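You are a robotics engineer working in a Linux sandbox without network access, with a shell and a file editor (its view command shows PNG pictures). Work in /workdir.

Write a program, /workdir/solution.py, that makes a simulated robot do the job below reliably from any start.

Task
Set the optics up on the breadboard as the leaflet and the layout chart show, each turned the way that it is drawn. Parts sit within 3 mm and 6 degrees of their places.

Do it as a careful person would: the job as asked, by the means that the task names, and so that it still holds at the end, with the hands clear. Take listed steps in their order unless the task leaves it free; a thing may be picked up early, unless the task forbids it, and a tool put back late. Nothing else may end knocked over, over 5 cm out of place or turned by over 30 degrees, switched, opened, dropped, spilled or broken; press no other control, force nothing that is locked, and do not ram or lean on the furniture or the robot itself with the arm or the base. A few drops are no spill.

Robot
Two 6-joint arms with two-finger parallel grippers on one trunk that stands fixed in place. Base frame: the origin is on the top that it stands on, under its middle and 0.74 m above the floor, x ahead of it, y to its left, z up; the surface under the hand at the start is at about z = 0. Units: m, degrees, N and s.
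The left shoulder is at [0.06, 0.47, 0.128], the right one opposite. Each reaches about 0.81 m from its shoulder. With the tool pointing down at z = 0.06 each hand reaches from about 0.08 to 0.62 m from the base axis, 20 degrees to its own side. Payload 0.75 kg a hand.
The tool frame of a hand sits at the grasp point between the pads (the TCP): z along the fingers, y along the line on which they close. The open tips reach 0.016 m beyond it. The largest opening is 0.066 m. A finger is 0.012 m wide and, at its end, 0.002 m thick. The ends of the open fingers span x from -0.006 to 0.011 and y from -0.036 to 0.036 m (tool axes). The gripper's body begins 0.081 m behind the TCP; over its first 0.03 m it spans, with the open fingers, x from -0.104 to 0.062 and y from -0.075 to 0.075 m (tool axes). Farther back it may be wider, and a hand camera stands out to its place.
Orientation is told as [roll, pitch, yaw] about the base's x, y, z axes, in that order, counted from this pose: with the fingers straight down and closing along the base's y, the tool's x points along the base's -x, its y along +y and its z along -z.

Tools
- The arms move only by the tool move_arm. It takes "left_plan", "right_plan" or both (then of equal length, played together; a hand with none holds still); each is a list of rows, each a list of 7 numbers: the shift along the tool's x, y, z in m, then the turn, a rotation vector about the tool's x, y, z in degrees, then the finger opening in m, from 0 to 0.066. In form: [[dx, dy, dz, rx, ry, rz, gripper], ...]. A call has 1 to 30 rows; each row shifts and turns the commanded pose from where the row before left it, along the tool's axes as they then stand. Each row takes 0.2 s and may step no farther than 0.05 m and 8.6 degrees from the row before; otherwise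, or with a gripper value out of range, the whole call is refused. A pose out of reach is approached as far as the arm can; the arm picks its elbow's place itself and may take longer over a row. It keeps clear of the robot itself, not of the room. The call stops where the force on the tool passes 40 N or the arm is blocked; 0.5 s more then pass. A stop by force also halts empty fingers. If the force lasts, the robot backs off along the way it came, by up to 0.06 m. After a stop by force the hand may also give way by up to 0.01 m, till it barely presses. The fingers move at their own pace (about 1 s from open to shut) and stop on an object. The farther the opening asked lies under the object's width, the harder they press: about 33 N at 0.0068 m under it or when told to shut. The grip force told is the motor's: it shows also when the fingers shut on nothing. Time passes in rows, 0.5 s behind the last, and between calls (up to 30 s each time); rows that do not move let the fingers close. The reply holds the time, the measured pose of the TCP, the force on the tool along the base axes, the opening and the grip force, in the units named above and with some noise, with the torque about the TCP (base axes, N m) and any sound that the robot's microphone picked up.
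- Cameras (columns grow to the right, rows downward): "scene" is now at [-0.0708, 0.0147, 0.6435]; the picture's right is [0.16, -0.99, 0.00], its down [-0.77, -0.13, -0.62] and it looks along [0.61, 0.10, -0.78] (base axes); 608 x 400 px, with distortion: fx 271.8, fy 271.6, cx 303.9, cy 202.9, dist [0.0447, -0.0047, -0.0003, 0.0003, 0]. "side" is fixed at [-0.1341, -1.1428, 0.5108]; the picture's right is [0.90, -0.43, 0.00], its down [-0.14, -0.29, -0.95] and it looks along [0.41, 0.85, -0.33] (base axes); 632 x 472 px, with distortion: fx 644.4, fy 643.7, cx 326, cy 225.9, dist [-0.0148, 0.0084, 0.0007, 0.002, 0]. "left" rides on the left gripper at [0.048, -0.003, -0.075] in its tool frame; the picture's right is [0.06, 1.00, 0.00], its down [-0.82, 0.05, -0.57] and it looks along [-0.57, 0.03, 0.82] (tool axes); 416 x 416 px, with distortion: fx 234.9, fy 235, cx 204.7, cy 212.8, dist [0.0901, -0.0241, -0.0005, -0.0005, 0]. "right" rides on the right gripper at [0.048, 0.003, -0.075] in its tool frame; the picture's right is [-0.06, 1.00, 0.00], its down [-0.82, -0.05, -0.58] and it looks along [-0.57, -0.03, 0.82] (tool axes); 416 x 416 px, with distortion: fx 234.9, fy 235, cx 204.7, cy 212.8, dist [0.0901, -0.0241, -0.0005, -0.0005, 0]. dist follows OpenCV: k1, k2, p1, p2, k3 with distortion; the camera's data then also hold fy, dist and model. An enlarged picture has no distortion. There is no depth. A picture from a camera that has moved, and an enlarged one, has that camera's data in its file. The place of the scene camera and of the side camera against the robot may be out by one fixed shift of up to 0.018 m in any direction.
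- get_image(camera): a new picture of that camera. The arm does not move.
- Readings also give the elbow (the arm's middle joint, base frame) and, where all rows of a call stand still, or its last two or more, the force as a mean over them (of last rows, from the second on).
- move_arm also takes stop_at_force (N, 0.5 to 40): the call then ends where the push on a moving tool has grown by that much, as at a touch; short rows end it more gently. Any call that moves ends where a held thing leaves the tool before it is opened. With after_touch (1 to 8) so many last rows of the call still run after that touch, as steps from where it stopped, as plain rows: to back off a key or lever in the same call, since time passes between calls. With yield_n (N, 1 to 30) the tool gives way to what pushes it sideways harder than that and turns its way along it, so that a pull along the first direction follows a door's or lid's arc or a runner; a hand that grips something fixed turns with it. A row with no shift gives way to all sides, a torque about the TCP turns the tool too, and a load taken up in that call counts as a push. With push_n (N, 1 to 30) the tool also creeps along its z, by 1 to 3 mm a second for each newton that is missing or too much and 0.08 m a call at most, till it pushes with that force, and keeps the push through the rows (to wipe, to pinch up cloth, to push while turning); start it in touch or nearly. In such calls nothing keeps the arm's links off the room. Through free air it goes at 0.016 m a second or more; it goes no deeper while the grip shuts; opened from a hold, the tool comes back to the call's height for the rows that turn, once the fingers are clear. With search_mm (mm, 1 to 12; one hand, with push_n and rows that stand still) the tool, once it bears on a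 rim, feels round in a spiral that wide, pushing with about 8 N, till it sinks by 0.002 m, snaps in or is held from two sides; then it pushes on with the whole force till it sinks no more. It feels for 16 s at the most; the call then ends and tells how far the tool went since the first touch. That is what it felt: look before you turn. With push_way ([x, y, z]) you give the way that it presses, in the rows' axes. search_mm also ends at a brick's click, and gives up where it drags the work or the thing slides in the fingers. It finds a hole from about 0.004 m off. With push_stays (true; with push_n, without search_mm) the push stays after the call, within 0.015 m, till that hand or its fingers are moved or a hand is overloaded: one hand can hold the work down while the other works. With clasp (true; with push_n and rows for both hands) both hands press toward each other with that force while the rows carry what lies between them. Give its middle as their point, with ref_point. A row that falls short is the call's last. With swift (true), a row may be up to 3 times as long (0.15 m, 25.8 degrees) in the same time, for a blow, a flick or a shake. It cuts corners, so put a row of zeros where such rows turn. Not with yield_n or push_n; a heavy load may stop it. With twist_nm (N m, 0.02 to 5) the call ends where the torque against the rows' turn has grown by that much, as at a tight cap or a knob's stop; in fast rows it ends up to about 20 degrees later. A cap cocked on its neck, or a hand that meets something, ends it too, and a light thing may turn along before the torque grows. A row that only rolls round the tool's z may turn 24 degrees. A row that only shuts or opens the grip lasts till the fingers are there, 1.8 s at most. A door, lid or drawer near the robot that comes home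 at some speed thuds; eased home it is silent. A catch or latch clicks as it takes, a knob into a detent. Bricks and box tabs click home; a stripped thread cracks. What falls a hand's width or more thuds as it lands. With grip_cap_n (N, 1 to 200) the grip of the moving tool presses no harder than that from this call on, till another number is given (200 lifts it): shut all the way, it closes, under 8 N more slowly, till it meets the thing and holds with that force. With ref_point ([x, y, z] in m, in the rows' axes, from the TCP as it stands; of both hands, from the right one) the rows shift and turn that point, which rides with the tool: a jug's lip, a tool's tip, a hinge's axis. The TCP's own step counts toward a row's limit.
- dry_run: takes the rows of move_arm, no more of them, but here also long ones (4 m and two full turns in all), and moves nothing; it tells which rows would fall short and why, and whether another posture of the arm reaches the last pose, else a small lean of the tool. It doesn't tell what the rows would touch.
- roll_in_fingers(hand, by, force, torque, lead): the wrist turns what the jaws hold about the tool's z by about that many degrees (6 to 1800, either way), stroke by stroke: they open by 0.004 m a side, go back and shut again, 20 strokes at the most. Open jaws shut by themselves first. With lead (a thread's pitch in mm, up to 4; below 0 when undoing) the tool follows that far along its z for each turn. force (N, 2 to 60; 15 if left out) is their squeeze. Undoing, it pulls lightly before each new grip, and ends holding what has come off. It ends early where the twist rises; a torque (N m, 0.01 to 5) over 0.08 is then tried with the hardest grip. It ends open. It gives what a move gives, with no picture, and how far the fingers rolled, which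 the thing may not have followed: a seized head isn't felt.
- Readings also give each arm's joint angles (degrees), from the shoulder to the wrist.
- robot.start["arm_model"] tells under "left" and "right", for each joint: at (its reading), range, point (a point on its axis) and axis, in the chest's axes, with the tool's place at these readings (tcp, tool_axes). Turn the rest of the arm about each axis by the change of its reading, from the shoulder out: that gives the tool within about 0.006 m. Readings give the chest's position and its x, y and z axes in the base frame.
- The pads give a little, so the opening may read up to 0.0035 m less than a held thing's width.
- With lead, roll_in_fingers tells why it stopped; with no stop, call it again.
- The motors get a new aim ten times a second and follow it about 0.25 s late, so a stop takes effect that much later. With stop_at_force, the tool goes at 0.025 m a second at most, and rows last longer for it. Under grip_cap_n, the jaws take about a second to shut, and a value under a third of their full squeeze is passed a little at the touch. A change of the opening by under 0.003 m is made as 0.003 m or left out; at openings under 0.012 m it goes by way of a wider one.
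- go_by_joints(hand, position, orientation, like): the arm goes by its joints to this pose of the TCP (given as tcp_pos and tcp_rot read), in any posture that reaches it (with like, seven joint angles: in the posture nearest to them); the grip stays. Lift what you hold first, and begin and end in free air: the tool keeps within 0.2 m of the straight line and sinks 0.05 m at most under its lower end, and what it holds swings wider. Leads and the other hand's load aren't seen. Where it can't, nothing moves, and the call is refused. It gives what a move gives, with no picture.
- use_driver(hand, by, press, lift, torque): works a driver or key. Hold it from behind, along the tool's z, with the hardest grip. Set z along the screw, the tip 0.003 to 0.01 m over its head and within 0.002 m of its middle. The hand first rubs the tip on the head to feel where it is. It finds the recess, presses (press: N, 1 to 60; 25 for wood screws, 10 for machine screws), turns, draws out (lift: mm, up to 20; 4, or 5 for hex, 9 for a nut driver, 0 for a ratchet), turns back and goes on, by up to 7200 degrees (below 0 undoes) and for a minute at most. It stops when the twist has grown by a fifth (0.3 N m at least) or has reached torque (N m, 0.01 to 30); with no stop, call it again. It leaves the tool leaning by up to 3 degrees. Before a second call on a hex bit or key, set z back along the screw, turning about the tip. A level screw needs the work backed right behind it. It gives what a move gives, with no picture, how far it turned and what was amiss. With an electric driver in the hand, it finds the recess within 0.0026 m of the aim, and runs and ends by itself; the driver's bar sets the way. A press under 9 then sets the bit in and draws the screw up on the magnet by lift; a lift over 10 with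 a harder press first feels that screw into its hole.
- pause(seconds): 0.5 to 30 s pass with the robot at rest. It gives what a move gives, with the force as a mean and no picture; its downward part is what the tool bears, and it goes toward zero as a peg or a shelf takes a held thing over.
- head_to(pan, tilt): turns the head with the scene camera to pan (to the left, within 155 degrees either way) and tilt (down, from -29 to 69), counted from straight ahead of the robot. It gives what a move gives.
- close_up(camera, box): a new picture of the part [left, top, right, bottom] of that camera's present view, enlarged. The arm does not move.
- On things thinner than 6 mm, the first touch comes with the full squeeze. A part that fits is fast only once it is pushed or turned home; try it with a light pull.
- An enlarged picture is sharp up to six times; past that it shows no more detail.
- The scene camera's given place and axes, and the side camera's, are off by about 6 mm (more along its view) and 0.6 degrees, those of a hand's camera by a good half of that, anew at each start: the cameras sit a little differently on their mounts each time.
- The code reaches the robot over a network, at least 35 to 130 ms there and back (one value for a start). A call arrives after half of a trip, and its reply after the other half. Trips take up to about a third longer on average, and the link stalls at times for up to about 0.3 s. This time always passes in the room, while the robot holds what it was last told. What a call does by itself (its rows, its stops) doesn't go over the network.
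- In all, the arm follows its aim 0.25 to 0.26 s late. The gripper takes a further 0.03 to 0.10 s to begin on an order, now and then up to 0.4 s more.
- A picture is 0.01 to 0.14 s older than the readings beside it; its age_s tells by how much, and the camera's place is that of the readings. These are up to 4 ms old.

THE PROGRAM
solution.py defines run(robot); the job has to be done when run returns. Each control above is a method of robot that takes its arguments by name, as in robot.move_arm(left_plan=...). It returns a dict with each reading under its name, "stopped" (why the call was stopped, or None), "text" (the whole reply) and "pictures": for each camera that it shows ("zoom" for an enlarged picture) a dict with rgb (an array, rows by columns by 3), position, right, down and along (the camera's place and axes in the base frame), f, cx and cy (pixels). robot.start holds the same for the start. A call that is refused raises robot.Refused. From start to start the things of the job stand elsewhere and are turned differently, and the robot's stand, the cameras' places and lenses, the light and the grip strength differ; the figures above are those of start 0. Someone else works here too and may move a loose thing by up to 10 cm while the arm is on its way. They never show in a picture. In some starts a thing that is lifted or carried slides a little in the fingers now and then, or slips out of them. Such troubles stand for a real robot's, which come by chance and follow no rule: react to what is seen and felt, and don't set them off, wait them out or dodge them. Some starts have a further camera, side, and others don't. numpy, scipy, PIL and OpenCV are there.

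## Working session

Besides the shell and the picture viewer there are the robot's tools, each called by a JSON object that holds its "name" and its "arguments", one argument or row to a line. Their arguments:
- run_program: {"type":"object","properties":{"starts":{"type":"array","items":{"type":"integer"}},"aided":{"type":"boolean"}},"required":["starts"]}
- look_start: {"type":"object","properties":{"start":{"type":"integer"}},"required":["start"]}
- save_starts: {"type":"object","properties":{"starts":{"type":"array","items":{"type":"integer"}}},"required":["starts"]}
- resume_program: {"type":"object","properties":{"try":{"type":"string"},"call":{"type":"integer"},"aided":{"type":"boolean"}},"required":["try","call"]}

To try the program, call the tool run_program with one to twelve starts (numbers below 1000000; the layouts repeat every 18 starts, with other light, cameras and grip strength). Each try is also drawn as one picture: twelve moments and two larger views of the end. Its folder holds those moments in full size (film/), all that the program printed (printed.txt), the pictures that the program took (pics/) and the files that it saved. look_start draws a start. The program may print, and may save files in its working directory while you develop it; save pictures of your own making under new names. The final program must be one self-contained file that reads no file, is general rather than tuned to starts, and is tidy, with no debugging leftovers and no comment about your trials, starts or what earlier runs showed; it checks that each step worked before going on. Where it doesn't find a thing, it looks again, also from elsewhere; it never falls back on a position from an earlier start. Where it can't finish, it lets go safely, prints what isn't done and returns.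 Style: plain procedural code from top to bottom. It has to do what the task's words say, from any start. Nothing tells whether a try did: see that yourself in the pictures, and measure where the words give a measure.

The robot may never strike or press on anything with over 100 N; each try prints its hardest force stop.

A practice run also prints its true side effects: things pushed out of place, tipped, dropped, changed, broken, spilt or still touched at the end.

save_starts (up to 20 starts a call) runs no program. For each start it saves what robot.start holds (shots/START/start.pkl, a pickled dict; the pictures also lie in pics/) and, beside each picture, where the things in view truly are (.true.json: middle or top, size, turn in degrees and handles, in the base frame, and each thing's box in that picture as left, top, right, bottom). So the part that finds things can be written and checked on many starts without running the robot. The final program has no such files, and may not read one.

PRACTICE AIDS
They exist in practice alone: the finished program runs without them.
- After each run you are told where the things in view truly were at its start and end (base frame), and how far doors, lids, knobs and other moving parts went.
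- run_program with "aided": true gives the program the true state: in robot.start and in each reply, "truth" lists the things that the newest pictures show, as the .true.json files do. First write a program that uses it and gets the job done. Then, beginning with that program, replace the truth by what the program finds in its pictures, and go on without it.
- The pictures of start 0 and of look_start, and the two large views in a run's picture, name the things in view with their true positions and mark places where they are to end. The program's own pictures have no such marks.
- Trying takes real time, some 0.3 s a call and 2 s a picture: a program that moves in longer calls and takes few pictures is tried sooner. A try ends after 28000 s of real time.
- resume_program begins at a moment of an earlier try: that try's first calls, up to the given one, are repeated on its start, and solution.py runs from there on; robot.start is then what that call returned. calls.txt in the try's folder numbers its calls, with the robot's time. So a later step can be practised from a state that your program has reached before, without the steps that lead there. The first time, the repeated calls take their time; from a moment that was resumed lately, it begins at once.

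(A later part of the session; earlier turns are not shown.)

```bash
cd /workdir; cat src/d_arm.py
```

```text
from c_models import *


# ----------------------------------------------------------------------------------------------- the arms

HANDS = {'left': 1, 'right': -1}
DOWN = turn('y', 180)
UPPER_ARM, FOREARM, WRIST = np.array([0.05955, 0, 0.3]), 0.3, 0.1997
FINGERTIP = np.array([3.2, 0, 16.5]) * MM
WIDEST = 0.066
LOWEST = np.radians([-165, -95, 24, -160, 17, -163])
HIGHEST = np.radians([165, 63, 160, 160, 117, 163])
# How far each joint gives way per newton metre, and how far friction holds it back.
SAG = np.radians([0, 0.135, 0.16, 0.68, 0.65, 0])
PLAY = np.radians([0.24, 0.52, 0.42, 0.1, 0.08, 0.35])


class Mishap(Exception):
    """A step did not go as planned; the program looks again and plans anew."""


def links(q):
    """The axes of the upper arm, the forearm and the tool, and the places of the elbow and the wrist."""
    upper = spin('z', q[..., 0]) @ spin('y', q[..., 1])
    fore = upper @ spin('y', q[..., 2]) @ spin('z', q[..., 3])
    elbow = upper @ UPPER_ARM
    return upper, fore, fore @ spin('y', q[..., 4]) @ spin('z', q[..., 5]), elbow, elbow + FOREARM * fore[..., 2]


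def forward(q):
    """The pose of the tool against the shoulder."""
    _, _, tool, _, wrist = links(q)
    return pose(tool, wrist + WRIST * tool[..., 2])


def backward(T):
    """The joint angles for a pose of the tool against the shoulder, with the elbow up."""
    wrist = T[..., :3, 3] - WRIST * T[..., :3, 2]
    upper, bend = length(UPPER_ARM), np.arctan2(UPPER_ARM[0], UPPER_ARM[2])
    reach = length(wrist).clip(0.02, upper + FOREARM)
    q0 = np.arctan2(wrist[..., 1], wrist[..., 0])
    q1 = (np.arctan2(length(wrist[..., :2]), wrist[..., 2]) - bend
          - np.arccos(((reach ** 2 + upper ** 2 - FOREARM ** 2) / (2 * reach * upper)).clip(-1, 1)))
    q2 = np.arccos(((reach ** 2 - upper ** 2 - FOREARM ** 2) / (2 * upper * FOREARM)).clip(-1, 1)) + bend
    R = spin('y', -q1 - q2) @ spin('z', -q0) @ T[..., :3, :3]
    return np.stack([q0, q1, q2, np.arctan2(R[..., 1, 2], R[..., 0, 2]), np.arccos(R[..., 2, 2].clip(-1, 1)),
                     np.arctan2(R[..., 2, 1], -R[..., 2, 0])], -1)


def torques(q):
    """What the arm's own weight puts on each joint."""
    upper, fore, tool, elbow, wrist = links(q)
    at_wrist = np.cross(0.09 * tool[..., 2], [0, 0, -8.8])
    at_elbow = at_wrist + np.cross(wrist - elbow, [0, 0, -12.7])
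    at_shoulder = at_elbow + np.cross(elbow, [0, 0, -21.7])
    zero = np.zeros(q.shape[:-1])
    return np.stack([zero, (at_shoulder * upper[..., 1]).sum(-1), (at_elbow * upper[..., 1]).sum(-1),
                     (at_wrist * fore[..., 2]).sum(-1), (at_wrist * fore[..., 1]).sum(-1), zero], -1)


def shoulder(hand):
    return shift(0.06, 0.47 * HANDS[hand], 0.128)


def tool_at(arm, q):
    """Where the tool truly is when the joints read q."""
    return arm['base'] @ forward(q + arm['offset'] + arm['flex'] * torques(q))


def joints_for(arm, T):
    """What the joints must read for the tool to be truly at T."""
    q = backward(inverse(arm['base']) @ T) - arm['offset']
    return q - arm['flex'] * torques(q)


def reachable(q):
    return ((q > LOWEST) & (q < HIGHEST)).all(-1)


def note(rig, reply):
    """Takes over the readings of a reply."""
    for hand, arm in rig['arms'].items():
        rotation = Rotation.from_euler('xyz', reply[hand + '_tcp_rot'], degrees=True).as_matrix()
        arm['q'] = backward(inverse(shoulder(hand)) @ pose(rotation, reply[hand + '_tcp_pos']) @ DOWN)
        arm['width'] = reply[hand + '_gripper_width']
    return reply


def go_by_joints(rig, arm, q):
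    """Goes to q, and makes sure that the robot's commanded pose is the one that the program counts from."""
    T, side = shoulder(arm['hand']) @ forward(q), -HANDS[arm['hand']]
    angles = Rotation.from_matrix((T @ DOWN)[:3, :3]).as_euler('xyz', degrees=True)
    like = np.degrees([side * q[0], q[1], 0, q[2], side * q[3], q[4], side * q[5]])
    note(rig, rig['robot'].go_by_joints(hand=arm['hand'], position=T[:3, 3].tolist(), orientation=angles.tolist(),
                                        like=like.tolist()))
    arm['aim'] = q


def send(rig, arm, aims, pace=0.04):
    """Leads the commanded joint angles through the aims, in rows of at most `pace` metres."""
    rows = []
    before = arm['q'], arm['aim']
    for q in aims:
        count, excess = 1, np.inf
        while excess > 1:
            T = forward(np.linspace(arm['aim'], q, count + 1))
            steps = gap(T[:-1], T[1:])
            excess = max(length(steps[:, :3]).max() / pace, length(steps[:, 3:]).max() / min(0.145, 8 * pace))
            count = int(np.ceil(count * excess))
        rows += [[*step[:3].tolist(), *np.degrees(step[3:]).tolist(), float(arm['opening'])] for step in steps]
        arm['aim'] = q
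    for first in range(0, len(rows), 30):
        reply = note(rig, rig['robot'].move_arm(**{arm['hand'] + '_plan': rows[first:first + 30]}))
        if reply['stopped'] or 'commanded pose' in reply['text']:
            arm['aim'] = arm['q']
            raise Mishap(f"the {arm['hand']} arm was stopped: {reply['stopped']}")
    RAW(arm, before, aims, pace)


def aim_for(q, coming_from):
    """The command that brings the soft joints to rest at q."""
    return q - SAG * torques(q) + PLAY * ((q - coming_from) / np.radians(0.3)).clip(-1, 1)


def follow(rig, arm, path, pace=0.04):
    send(rig, arm, aim_for(np.array(path), np.array([arm['q'], *path[:-1]])), pace)


def glide(rig, arm, T, pace=0.012):
    """Moves the tool to T in a straight line."""
    start = tool_at(arm, arm['q'])
    way = gap(start, T)
    shares = np.linspace(0, 1, int(length(way[:3]) / 0.02) + 2)[1:]
    follow(rig, arm, joints_for(arm, start @ nudge(shares[:, None] * way)), pace)


def tool_now(arm):
    return tool_at(arm, arm['q'])


def fine_turns(arm, point, target):
    """The turns of the shoulder and of the two wrist joints that take a point of the tool to the target.

    Also tells how far the wrist has to move that point, and how far the point is from the shoulder's axis.
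    """
    here = carry(tool_now(arm), point)
    levers = (carry(tool_at(arm, arm['q'] + 1e-4 * np.eye(6)[[1, 3, 4]]), point) - here) * 1e4
    turns = np.linalg.solve(levers @ levers.T + 1e-4 * np.eye(3), levers @ (target - here))
    return turns, length(turns[1:] @ levers[1:]), length(levers[0])


def trim(rig, arm, shoulder_turn, wrist_turns):
    aim = arm['aim'] + np.r_[0, shoulder_turn, 0, wrist_turns, 0]
    send(rig, arm, [aim, aim])


def settle(rig, arm, point, target, sideways, upward):
    """Brings a point of the tool to the target. The shoulder sets the height; the wrist, which sticks least, the rest."""
    for _ in range(7):
        turns, aside, radius = fine_turns(arm, point, target)
        too_high = abs(turns[0]) * radius > upward
        if aside < sideways and not too_high:
            return
        trim(rig, arm, too_high * turns[0], 0.7 * turns[1:] * (aside > sideways / 2))


def set_fingers(rig, arm, opening):
    arm['opening'] = min(opening, WIDEST)
    send(rig, arm, [arm['aim']])


# ------------------------------------------------------------------------------------------- keeping clear

def hand_balls():
    """Balls that fill the gripper: x, y, z, radius, and the share of the opening by which each moves along y."""
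    balls = []
    for z, x0, x1, inner, outer in ((15.5, -2, 8.4, 0, 1.8), (11, -4, 9.3, 0.6, 3.9), (5, -6, 10.5, 1.2, 6.6),
                                    (-2, -9, 12, 2, 9.8), (-10, -12, 13.5, 2.8, 13.4), (-20, -16, 16, 3.5, 18.5),
                                    (-31, -21, 19, 4, 24), (-43, -27, 26, 4, 27), (-56, -31, 31, 4, 29),
                                    (-71, -24, 24, 3, 30)):
        radius = (outer - inner) / 2
        for x in np.linspace(x0 + radius, x1 - radius, 3):
            balls += [(x, side * (inner + radius), z, radius, side / 2) for side in (1, -1)]
    balls += [(x, y, -91, 15, 0) for x, y in lattice((-21, 0, 21), np.linspace(-64, 64, 7))]
    balls += [(x, y, -122, 24, 0) for x, y in lattice((-91, -72), (-8, 8))]
    balls += [(51, 0, -80, 18, 0), (40, 0, -100, 16, 0), (-48, 0, -108, 20, 0), (0, 0, -130, 38, 0),
              (0, 0, -165, 42, 0), (0, 0, -200, 45, 0)]
    return np.array(balls) * (MM, MM, MM, MM, 1)


BALLS = hand_balls()


def hand_points(tools, opening):
    """The middles of the gripper's balls, for each pose of the tool."""
    across = np.multiply.outer(np.broadcast_to(opening, len(tools)), BALLS[:, 4])
    return carry(tools, BALLS[:, :3]) + across[..., None] * tools[:, None, :3, 1]


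def clearances(points, radii, things):
    """The least gap that each set of balls leaves to each thing and, in the last column, to the table."""
    room = np.full((len(points), len(things) + 1), FAR)
    room[:, -1] = (points[..., 2] - radii).min(1).clip(None, FAR)
    low, high = points.min(1), points.max(1)
    for i, thing in enumerate(things):
        corners = carry(thing['T'], thing['model']['corners'])
        near = np.flatnonzero(((low < corners.max(0) + FAR) & (high > corners.min(0) - FAR)).all(1))
        if len(near):
            away = distance(thing['model'], carry(inverse(thing['T']), points[near]))
            room[near, i] = np.where(away < FAR - MM, away - radii, FAR).min(1)
    return room


def outline_of(kind):
    """A few points that cover a part's surface."""
    model = model_of(kind)
    return np.r_[model['skin']['at'][::10], model['edges']['at'][::12]]


def known_parts(rig, but=None):
    return [part for part in rig['parts'] if part is not but and part['T'] is not None]


def surroundings(rig, but=None):
    """All that stands or lies about."""
    return rig['fixtures'] + known_parts(rig, but)


def arm_room(rig, arm, q):
    """For each posture: the least gap that the arm and its load leave, and the height of their lowest point."""
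    tools, held = tool_at(arm, q), arm['held']
    _, _, _, elbow, wrist = links(q + arm['offset'])
    forearm = carry(arm['base'], np.stack([wrist + share * (elbow - wrist) for share in (0.2, 0.4, 0.6)], 1))
    points, radii = [hand_points(tools, arm['width']), forearm], [BALLS[:, 3], np.full(3, 0.04)]
    if held:
        points.append(carry(tools @ arm['grip'], outline_of(held['kind'])))
        radii.append(np.zeros(points[-1].shape[1]))
    points, radii = np.concatenate(points, 1), np.concatenate(radii)
    return clearances(points, radii, surroundings(rig, held)).min(1), (points[..., 2] - radii).min(1)


def route(rig, arm, goal):
    """Postures that lead to the goal well clear of everything, and high above the parts where that is possible."""
    ends = np.array([arm['q'], goal])
    tools = tool_at(arm, ends)
    inward = unit((arm['base'][:3, 3] - tools[:, :3, 3]) * (1, 1, 0))
    raised = np.concatenate([joints_for(arm, shift(*(pull * inward + (0, 0, rise)).T) @ tools)
                             for pull, rise in lattice((0, 0.03, 0.08, -0.06), (0.03, 0.07, 0.12, 0.2))])
    random = np.random.default_rng(0)
    between = ends[0] + random.random((30, 1)) * (ends[1] - ends[0]) + random.normal(0, 0.2, (30, 6))
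    others = np.r_[raised, between - (0, 0.4, -0.2, 0, 0, 0), [parked(arm)]]
    others = others[reachable(others)]
    nodes = np.r_[ends, others[arm_room(rig, arm, others)[0] > 0.004]]
    room, height = arm_room(rig, arm, nodes)
    place = tool_at(arm, nodes)[:, :3, 3]
    lowness = (0.135 - np.minimum.outer(height, height)).clip(0)
    cost = (0.1 + np.abs(nodes - nodes[:, None]).max(-1)
            + 300 * lowness * length((place - place[:, None])[..., :2]))
    passed = set()
    while True:
        total, before = dijkstra(cost, indices=0, return_predecessors=True)
        if np.isinf(total[1]):
            raise Mishap(f"the {arm['hand']} arm has no free way")
        path = [1]
        while path[0] != 0:
            path.insert(0, before[path[0]])
        for a, b in set(zip(path, path[1:])) - passed:
            q = np.linspace(nodes[a], nodes[b], int(np.abs(nodes[a] - nodes[b]).max() / 0.025) + 2)
            from_ends = length(tool_at(arm, q)[:, None, :3, 3] - place[:2])
            needed = (room[:2] - 0.0015 + 0.12 * from_ends).min(1).clip(None, 0.018)
            if reachable(q[len(q) // 2]) and (arm_room(rig, arm, q)[0] > needed).all():
                passed.add((a, b))
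            else:
                cost[a, b] = cost[b, a] = np.inf
        if set(zip(path, path[1:])) <= passed:
            return nodes[path[1:]]


def travel(rig, arm, goal):
    path = route(rig, arm, goal)
    aims = aim_for(path, np.r_[[arm['q']], path[:-1]])
    arm['parked'] = False
    send(rig, arm, np.repeat(aims, 2, axis=0)[:-1])


def parked(arm):
    return backward(shift(0.24, 0.04 * HANDS[arm['hand']], 0.17) @ DOWN)


def park(rig, arm):
    """Takes the arm out of the other one's way and out of the scene camera's view."""
    if not arm['parked']:
        travel(rig, arm, parked(arm))
        go_by_joints(rig, arm, arm['aim'])
        arm['parked'] = True
```

```bash
cd /workdir; cat src/e_vision.py src/f_calibrate.py
```

```text
from d_arm import *


# --------------------------------------------------------------------------------------------------- views

def view_of(picture):
    axes = Rotation.from_matrix(np.stack([picture['right'], picture['down'], picture['along']], 1)).as_matrix()
    return dict(rgb=picture['rgb'], T=pose(axes, picture['position']), k=picture.get('dist', (0, 0))[:2],
                f=np.array([picture['f'], picture.get('fy', picture['f'])]),
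                c=np.array([picture['cx'], picture['cy']]), screens=[])


def eye_of(view):
    return view['T'][:3, 3]


def pixels(view, points):
    """Where points in the camera's frame show in the picture."""
    xy = points[..., :2] / np.maximum(points[..., 2:], 0.001)
    if view['k'][0]:
        r2 = np.minimum((xy * xy).sum(-1, keepdims=True), 2.5)
        xy = xy * (1 + view['k'][0] * r2 + view['k'][1] * r2 * r2)
    return xy * view['f'] + view['c']


def project(view, points):
    return pixels(view, carry(inverse(view['T']), points))


def inside(view, uv, margin=2):
    rows, columns = view['rgb'].shape[:2]
    return ((uv > margin) & (uv < (columns - 1 - margin, rows - 1 - margin))).all(-1)


def sample(image, uv):
    uv = uv.astype('f4')
    return cv2.remap(image, uv[..., 0], uv[..., 1], cv2.INTER_LINEAR, borderMode=cv2.BORDER_REPLICATE)


def pixels_per_metre(view, point):
    return view['f'][0] / max(0.01, carry(inverse(view['T']), point)[2])


def take_picture(rig, camera, window=None):
    robot = rig['robot']
    reply = robot.get_image(camera=camera) if window is None else robot.close_up(camera=camera, box=window)
    return dict(view_of(next(iter(reply['pictures'].values()))), camera=camera)


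def window_round(lens, point, radius):
    """The part of a camera's picture that shows a ball of this radius round the point."""
    rows, columns = lens['rgb'].shape[:2]
    half = np.clip(radius * pixels_per_metre(lens, point), rows / 12, rows / 2) * np.array([columns / rows, 1])
    middle = np.clip(project(lens, point), half, (columns, rows) - half)
    return [*(middle - half).tolist(), *(middle + half).tolist()]


def scene_view(rig, point=None, radius=0.0):
    """A picture from the scene camera, enlarged round the point if one is given."""
    view = take_picture(rig, 'scene', None if point is None else window_round(rig['lens'], point, radius))
    return dict(view, T=rig['scene fix'] @ view['T'])


def fingers_at(tool, width):
    return [body(hand + ' finger', tool @ shift(y=side * width / 2)) for hand, side in HANDS.items()]


def posed(arm, view):
    """A hand camera's view with the pose that the arm's calibration gives it."""
    tool = tool_at(arm, view['q'])
    view.update(tool=tool, T=tool @ arm['mount'], screens=fingers_at(tool, view['width']))
    return view


def hand_view(rig, arm, point=None, radius=0.0):
    """A picture from a hand camera, enlarged round the point if one is given."""
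    lens = dict(arm['lens'], T=tool_at(arm, arm['q']) @ arm['mount'])
    view = take_picture(rig, arm['hand'], None if point is None else window_round(lens, point, radius))
    arm['q'] = backward(inverse(shoulder(arm['hand'])) @ view['T'] @ inverse(arm['given mount']))
    return posed(arm, dict(view, q=arm['q'], width=arm['width']))


def redraw(views, axes, f, corner, size):
    """The views, which share one eye, as a single undistorted picture with other axes, focal length and bounds."""
    new = dict(T=pose(axes, eye_of(views[0])), f=np.array([f, f]), c=-np.asarray(corner, float), k=(0, 0),
               screens=views[0]['screens'], camera=views[0]['camera'], rgb=np.zeros((size[1], size[0], 3), 'u1'))
    u, v = np.meshgrid(np.arange(size[0], dtype='f4'), np.arange(size[1], dtype='f4'))
    rays = np.stack([(u + corner[0]) / f, (v + corner[1]) / f, 1 + 0 * u], -1).astype('f4')
    depth = np.zeros(u.shape, 'f4')
    for view in views:
        rows, columns = view['rgb'].shape[:2]
        turned = (axes.T @ view['T'][:3, :3]).astype('f4')
        shown = inside(view, pixels(view, rays[::16, ::16] @ turned), -60)
        if not shown.any():
            continue
        area = tuple(slice(max(0, 16 * k.min() - 16), 16 * k.max() + 17) for k in np.nonzero(shown))
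        uv = pixels(view, rays[area] @ turned)
        inward = np.minimum(uv, (columns - 1, rows - 1) - uv).min(-1)
        blur = 0.4 * view['f'][0] / f
        source = cv2.GaussianBlur(view['rgb'], (0, 0), blur) if blur > 0.6 else view['rgb']
        better = inward > depth[area]
        new['rgb'][area][better], depth[area][better] = sample(source, uv)[better], inward[better]
    return dict(new, covered=depth > 0)


def from_above(views, low, high, scale):
    """The views redrawn as a map of the table between two corners, with so many pixels to the metre."""
    eye = eye_of(views[0])
    corner, size = (eye[:2] - high)[::-1] * scale, ((np.array(high) - low)[::-1] * scale).astype(int)
    return redraw(views, np.array([[0, -1, 0], [-1, 0, 0], [0, 0, -1.0]]), scale * eye[2], corner, size)


def cut_out(view, point, radius, scale):
    """The surroundings of a point in a view, redrawn with so many pixels to the metre."""
    way, half = point - eye_of(view), int(radius * scale)
    return redraw([view], heading(way)[:3, :3], scale * length(way), (-half, -half), (2 * half, 2 * half))


# --------------------------------------------------------------------------------- fitting models to edges

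def facing_edges(model, eye):
    """The edge points that make an outline or a crease toward an eye in the model's frame."""
    edges = model['edges']
    rays = unit(eye - edges['at'])
    left, right = (edges['left'] * rays).sum(1), (edges['right'] * rays).sum(1)
    return np.flatnonzero((left * right < 0) | (edges['sharp'] & (left > 0.1) & (right > 0.1)))


def in_sight(view, points, things):
    """Which points the view shows, with the things and the robot's fingers in the way."""
    seen, eye = inside(view, project(view, points)), eye_of(view)
    rays = unit(points - eye)
    for thing in [*view['screens'], *things]:
        toward = middle_of(thing) - eye
        k = np.flatnonzero(seen & (toward @ toward - (rays @ toward) ** 2 < thing['model']['radius'] ** 2))
        if len(k):
            back = inverse(thing['T'])
            seen[k] = ~shadowed(thing['model'], carry(back, points[k]), carry(back, eye))
    return seen


def visible_edges(thing, view, others):
    edges = thing['model']['edges']
    k = facing_edges(thing['model'], carry(inverse(thing['T']), eye_of(view)))
    return k[in_sight(view, carry(thing['T'], edges['at'][k] + edges['lift'][k]), [thing, *others])]


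def edge_normals(view, points, ways):
    """Pixels and normals, in the picture, of edges that are given in the camera's frame."""
    uv = pixels(view, points)
    along = unit(pixels(view, points + ways * 1e-4) - uv)
    return uv, along[..., ::-1] * (-1, 1)


def slopes(view):
    """The picture's gradients, on a scale that treats dark and bright things more alike."""
    if 'slopes' not in view:
        soft = cv2.GaussianBlur(np.sqrt(view['rgb'].astype('f4') + 8) * 16, (0, 0), 0.8)
        view['slopes'] = cv2.Sobel(soft, -1, 1, 0, scale=1 / 8), cv2.Sobel(soft, -1, 0, 1, scale=1 / 8)
    return view['slopes']


def edge_strength(gx, gy, nx, ny):
    """The gradient across an edge with this normal, and how surely it is such an edge."""
    across = np.sqrt(((gx * nx + gy * ny) ** 2).mean(-1))
    surplus = (across - np.sqrt(((gy * nx - gx * ny) ** 2).mean(-1))).clip(0)
    return across, surplus ** 2 / (surplus ** 2 + 2.5 ** 2)


def find_edges(view, uv, normal, reach):
    """How far along each normal the picture has its likeliest edge, and how sure that is."""
    offsets = np.arange(-np.ceil(reach) - 1, np.ceil(reach) + 1.1)
    line = uv[:, None] + offsets[:, None] * normal[:, None]
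    gx, gy = [sample(slope, line) for slope in slopes(view)]
    across, sure = edge_strength(gx, gy, normal[:, :1, None], normal[:, 1:, None])
    middle = across[:, 1:-1]
    sure = sure[:, 1:-1] * ((middle >= across[:, :-2]) & (middle > across[:, 2:]))
    best = (sure * np.sqrt(middle) * np.exp(-(offsets[1:-1] / reach) ** 2)).argmax(1)
    rows = np.arange(len(uv))
    a, b, c = across[rows, best], across[rows, best + 1], across[rows, best + 2]
    return offsets[best + 1] + (0.5 * (a - c) / np.minimum(a + c - 2 * b, -1e-6)).clip(-0.5, 0.5), sure[rows, best]


def edge_terms(thing, k, view, reach):
    """For the edge points k: how a small motion of the thing moves them, how far they miss, and their weights."""
    edges, M = thing['model']['edges'], inverse(view['T']) @ thing['T']
    points = carry(M, edges['at'][k])
    uv, normal = edge_normals(view, points, edges['way'][k] @ M[:3, :3].T)
    miss, sure = find_edges(view, uv, normal, reach)
    pull = np.stack([((pixels(view, points + M[:3, i] * 1e-5) - uv) * normal).sum(1) * 1e5 for i in range(3)], 1)
    return np.c_[pull, np.cross(edges['at'][k], pull)], miss, sure, edges['weight'][k] / 3


def fit(thing, views, others, reaches, prior=None):
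    """Moves a thing till its edges lie on those in the views, searching so many pixels in each round.

    The prior is a pose and the inverse covariance of a small motion from it. The result tells what share of the
    visible edges was found, and how firmly they fix the pose.
    """
    thing = dict(thing, share=0.0, firmness=np.zeros((6, 6)))
    anchor, stiffness = prior or (thing['T'], np.diag([1e3] * 3 + [1.0] * 3))
    for count, reach in enumerate(reaches):
        if count % 3 == 0:
            shown = [(visible_edges(thing, view, others), view) for view in views]
        terms = [edge_terms(thing, k, view, reach) for k, view in shown if len(k) > 4]
        if not terms:
            break
        J, miss, sure, weight = map(np.concatenate, zip(*terms))
        step, home = np.zeros(6), stiffness @ gap(thing['T'], anchor)
        for _ in range(4):
            trust = sure * weight / (1 + ((miss - J @ step) / max(reach / 2, 0.7)) ** 2) ** 2
            firmness = (J.T * trust) @ J
            step = np.linalg.solve(firmness + stiffness, J.T @ (trust * miss) + home)
        found = sure * (np.abs(miss - J @ step) < 1)
        thing.update(T=thing['T'] @ nudge(step), share=np.average(found, weights=weight), firmness=firmness)
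    return thing
from e_vision import *


# --------------------------------------------------------------- finding the board and calibrating the arms

# Likely sizes of an arm's errors: joint offsets, the camera's mount, the base's place, and flex under load.
ERROR_SIZES = np.r_[np.radians([0.7, 0.7, 0.7, 3, 3, 3]), [0.004] * 3, np.radians([0.4] * 3), 0.015, 0.015, 0.001,
                    np.radians([0.15, 0.15, 1]), np.radians([0.01, 0.1, 0.2, 0.3, 0.4, 0.01])]
# Poses of the left hand from which it looks at the board: place, turn and lean. The right hand's are mirrored.
BOARD_LOOKS = [(-0.1, 0.13, 0.22, -50, 0), (-0.03, 0.2, 0.19, -140, 15), (0, 0.1, 0.2, 170, 25),
               (-0.08, 0.02, 0.19, -100, -15), (-0.06, 0.12, 0.2, 0, 30), (0, 0.05, 0.2, 60, 10),
               (-0.06, 0.25, 0.2, -20, -5), (-0.14, 0.05, 0.19, 10, 0)]


def new_rig(robot):
    """All that the program knows about the robot and the room."""
    start = robot.start
    rig = {'robot': robot, 'arms': {}, 'parts': [], 'fixtures': [], 'scene fix': np.eye(4), 'white': {}}
    for hand in HANDS:
        lens = view_of(start['pictures'][hand])
        axes = Rotation.from_matrix(np.transpose(start['arm_model'][hand]['tool_axes'])).as_matrix()
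        mount = inverse(pose(axes, start[hand + '_tcp_pos'])) @ lens['T']
        rig['arms'][hand] = {'hand': hand, 'lens': lens, 'given mount': mount, 'given base': shoulder(hand),
                             'opening': WIDEST, 'held': None, 'parked': True}
        set_errors(rig['arms'][hand], np.zeros(len(ERROR_SIZES)))
    note(rig, start)
    return rig


def set_errors(arm, errors):
    offset, mount, base, flex = np.split(errors * ERROR_SIZES, 4)
    arm.update(errors=errors, offset=offset, mount=arm['given mount'] @ nudge(mount),
               base=arm['given base'] @ nudge(base), flex=flex)


def board_marks():
    """Points on the board's red lines, white labels and black holes."""
    marks = {'red': [], 'white': [], 'black': []}
    for piece in model_of('bench')['pieces']:
        if piece['facing'] is not None and piece['paint'] in marks:
            size = np.ptp(piece['points'], axis=0)
            along = spread(max(0, size.max() / 2 - 0.005), 0.008)[:, None] * (size == size.max())
            marks[piece['paint']].append(piece['points'].mean(0) + along)
    return {paint: np.concatenate(points).astype('f4') for paint, points in marks.items()}


def board_likeness(view, poses, scale):
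    """How well the board's marks match the picture, for each pose of the board; scale is in pixels per metre."""
    rgb = view['rgb'].astype('f4')
    grey = rgb.mean(2)
    red = ((rgb[..., 0] - rgb[..., 1:].max(2)) / (rgb[..., 0] + 20) * 3).clip(0, 1)
    light = cv2.GaussianBlur(grey, (0, 0), scale * 0.0015) / (cv2.GaussianBlur(grey, (0, 0), scale * 0.012) + 5)
    cues = dict(red=cv2.dilate(red, np.ones((3, 3))), white=(3 * light - 3).clip(-1, 1),
                black=(3 - 3 * light).clip(-0.3, 1))
    marks, scores = board_marks(), []
    for some in np.array_split((inverse(view['T']) @ poses).astype('f4'), len(poses) // 2000 + 1):
        uv = {paint: pixels(view, carry(some, points)) for paint, points in marks.items()}
        scores.append(sum((sample(cues[paint], uv[paint]) * inside(view, uv[paint])).sum(1) for paint in marks))
    return np.concatenate(scores)


def find_board(rig):
    """Finds the board with the scene camera, and makes its frame the frame of everything."""
    rig['lens'] = view = scene_view(rig)
    x, y, facing = lattice(np.arange(0.2, 0.46, 0.005), np.arange(-0.14, 0.18, 0.005), spread(16, 2)).T
    guesses = shift(x, y) @ turn('z', facing)
    board = fit(body('bench', guesses[board_likeness(view, guesses, 400).argmax()]), [view], [], (3, 2, 2, 1.5))
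    views = [scene_view(rig, carry(board['T'], np.array([0, y, 0.02])), 0.17) for y in (-0.22, 0, 0.22)]
    board = fit(board, views, [], (5, 3, 2, 2, 1.5))
    if board['share'] < 0.2:
        raise Mishap('the breadboard is not in sight')
    T = board['T']
    rig['scene fix'] = inverse(T)
    rig['lens'] = dict(view, T=inverse(T) @ view['T'])
    base = inverse(shift(*T[:2, 3]) @ turn('z', np.degrees(np.arctan2(T[1, 0], T[0, 0]))))
    rig['fixtures'] = [body('bench', np.eye(4)), body('mast', base)]
    for hand, arm in rig['arms'].items():
        arm['given base'] = base @ shoulder(hand)
        set_errors(arm, arm['errors'])
        rig['fixtures'].append(body('arm base', arm['base'] @ shift(z=-0.128)))


def sighting(view, board):
    """The camera pose that a fit of the board gives, with weights for how well each direction is known."""
    T = inverse(board['T']) @ view['T']
    about_eye = np.eye(6)
    about_eye[:3, 3:] = np.cross(np.eye(3), T[:3, 3])
    doubt = (np.linalg.inv(board['firmness'] + np.eye(6)) * 1.5 ** 2
             + about_eye @ np.diag([0.0002] * 3 + [0.001] * 3) ** 2 @ about_eye.T)
    return view['q'], inverse(T), np.linalg.inv(np.linalg.cholesky(doubt))


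def fit_arm(arm, sightings):
    """Finds the arm's errors that explain the sightings best."""
    q, seen, weights = map(np.array, zip(*sightings))

    def misses(errors):
        set_errors(arm, errors)
        miss = gap(np.eye(4), tool_at(arm, q) @ arm['mount'] @ seen)
        return np.r_[np.einsum('nij,nj->ni', weights, miss).ravel(), errors]

    set_errors(arm, least_squares(misses, arm['errors'], loss='soft_l1', f_scale=2).x)


def search_board(view, doubt):
    """Fits the board in a view whose direction may be off by so many degrees."""
    turns = lattice(spread(doubt, 0.75), spread(doubt, 0.75), spread(0.6 * doubt, 0.15 * doubt))
    guesses = view['T'] @ pose(Rotation.from_rotvec(turns, degrees=True).as_matrix()) @ inverse(view['T'])
    scores, fits = board_likeness(view, guesses, 1200), []
    for _ in range(3):
        best = scores.argmax()
        scores[np.abs(turns - turns[best])[:, :2].max(1) < 2] = -np.inf
        fits.append(fit(body('bench', guesses[best]), [view], [], (6, 4, 3)))
    return fit(max(fits, key=lambda board: board['share']), [view], [], (2, 1.5, 1.5))


def calibrate(rig, arm):
    """Looks at the board from several sides to learn where the hand truly is. Returns the views."""
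    side, views, sightings = HANDS[arm['hand']], [], []
    for x, y, z, facing, lean in BOARD_LOOKS:
        q = joints_for(arm, shift(x, side * y, z) @ turn('z', side * facing) @ DOWN @ turn('y', lean))
        if not reachable(q) or arm_room(rig, arm, q[None])[0] < 0.025:
            continue
        travel(rig, arm, q)
        note(rig, rig['robot'].pause(seconds=0.5))
        views.append(hand_view(rig, arm))
        board = search_board(views[-1], 10 if len(sightings) < 3 else 4)
        if board['share'] > 0.25:
            sightings.append(sighting(views[-1], board))
            fit_arm(arm, sightings)
    boards = [fit(body('bench', np.eye(4)), [posed(arm, view)], [], (4, 2, 1.5)) for view in views]
    sightings = [sighting(view, board) for view, board in zip(views, boards) if board['share'] > 0.25]
    if len(sightings) < 4:
        raise Mishap(f"the {arm['hand']} hand's camera does not see the board")
    fit_arm(arm, sightings)
    return [posed(arm, view) for view in views]


def fold_arms(rig):
    for arm in rig['arms'].values():
        go_by_joints(rig, arm, backward(shift(z=0.03) @ forward(arm['q'])))
        follow(rig, arm, [parked(arm)])
    note(rig, rig['robot'].head_to(pan=0, tilt=60))


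def table_views(rig):
    """Enlarged scene pictures that together cover the table."""
    lens, views = rig['lens'], []
    rows, columns = lens['rgb'].shape[:2]
    x, y, z = lattice(np.arange(-0.04, 0.68, 0.02), spread(0.66, 0.02), (0, 0.09)).T
    uv = project(lens, carry(rig['fixtures'][1]['T'], np.c_[x, y, z]))
    size = np.array([columns, rows]) / 4.6
    for corner in lattice(np.linspace(0, columns - size[0], 5),
                          np.linspace(max(0, uv[:, 1].min()), min(rows, uv[:, 1].max()) - size[1], 4)):
        if ((uv > corner) & (uv < corner + size)).all(1).sum() > 10:
            view = take_picture(rig, 'scene', [*corner.tolist(), *(corner + size).tolist()])
            views.append(dict(view, T=rig['scene fix'] @ view['T']))
    return views


def look_at(rig, point, earlier=(), arms=None, radius=0.075):
    """Brings a hand camera over the point, from another side than the earlier views had, and takes a picture."""
    way, roll = directions(120), np.arange(0, 360, 30)
    way = way[way[:, 2] > 0.7]
    eyes = point + 0.24 * way
    novelty = np.min([length(way - unit(eye_of(view) - point)) for view in earlier] + [np.full(len(way), 0.6)], 0)
    probes = point + 0.015 * directions(14) + (0, 0, 0.005)
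    things = [thing for thing in surroundings(rig) if length(middle_of(thing) - point) > 0.03]
    cameras = shift(*eyes.T) @ heading(-way)
    open_view = [in_sight(dict(rig['lens'], T=T), probes, things).mean() for T in cameras]
    cameras = stack(cameras[:, None] @ turn('z', roll) @ turn('x', -8))
    merit = np.repeat(4 * novelty + 3 * np.array(open_view) + way[:, 2], len(roll))
    choices = []
    for arm in arms or rig['arms'].values():
        q = joints_for(arm, cameras @ inverse(arm['mount']))
        room, height = arm_room(rig, arm, q)
        effort = 0.3 * np.abs(q - arm['q']).max(1) + arm['parked']
        good = np.flatnonzero(reachable(q) & (room > 0.025) & (height > 0.115))
        choices += [(merit[i] - effort[i], arm['hand'], tuple(q[i])) for i in good]
    if not choices:
        return None
    _, hand, q = max(choices)
    park(rig, other_arm(rig, hand))
    travel(rig, rig['arms'][hand], np.array(q))
    note(rig, rig['robot'].pause(seconds=0.5))
    return hand_view(rig, rig['arms'][hand], point, radius)


def other_arm(rig, hand):
    return rig['arms']['left' if hand == 'right' else 'right']
```

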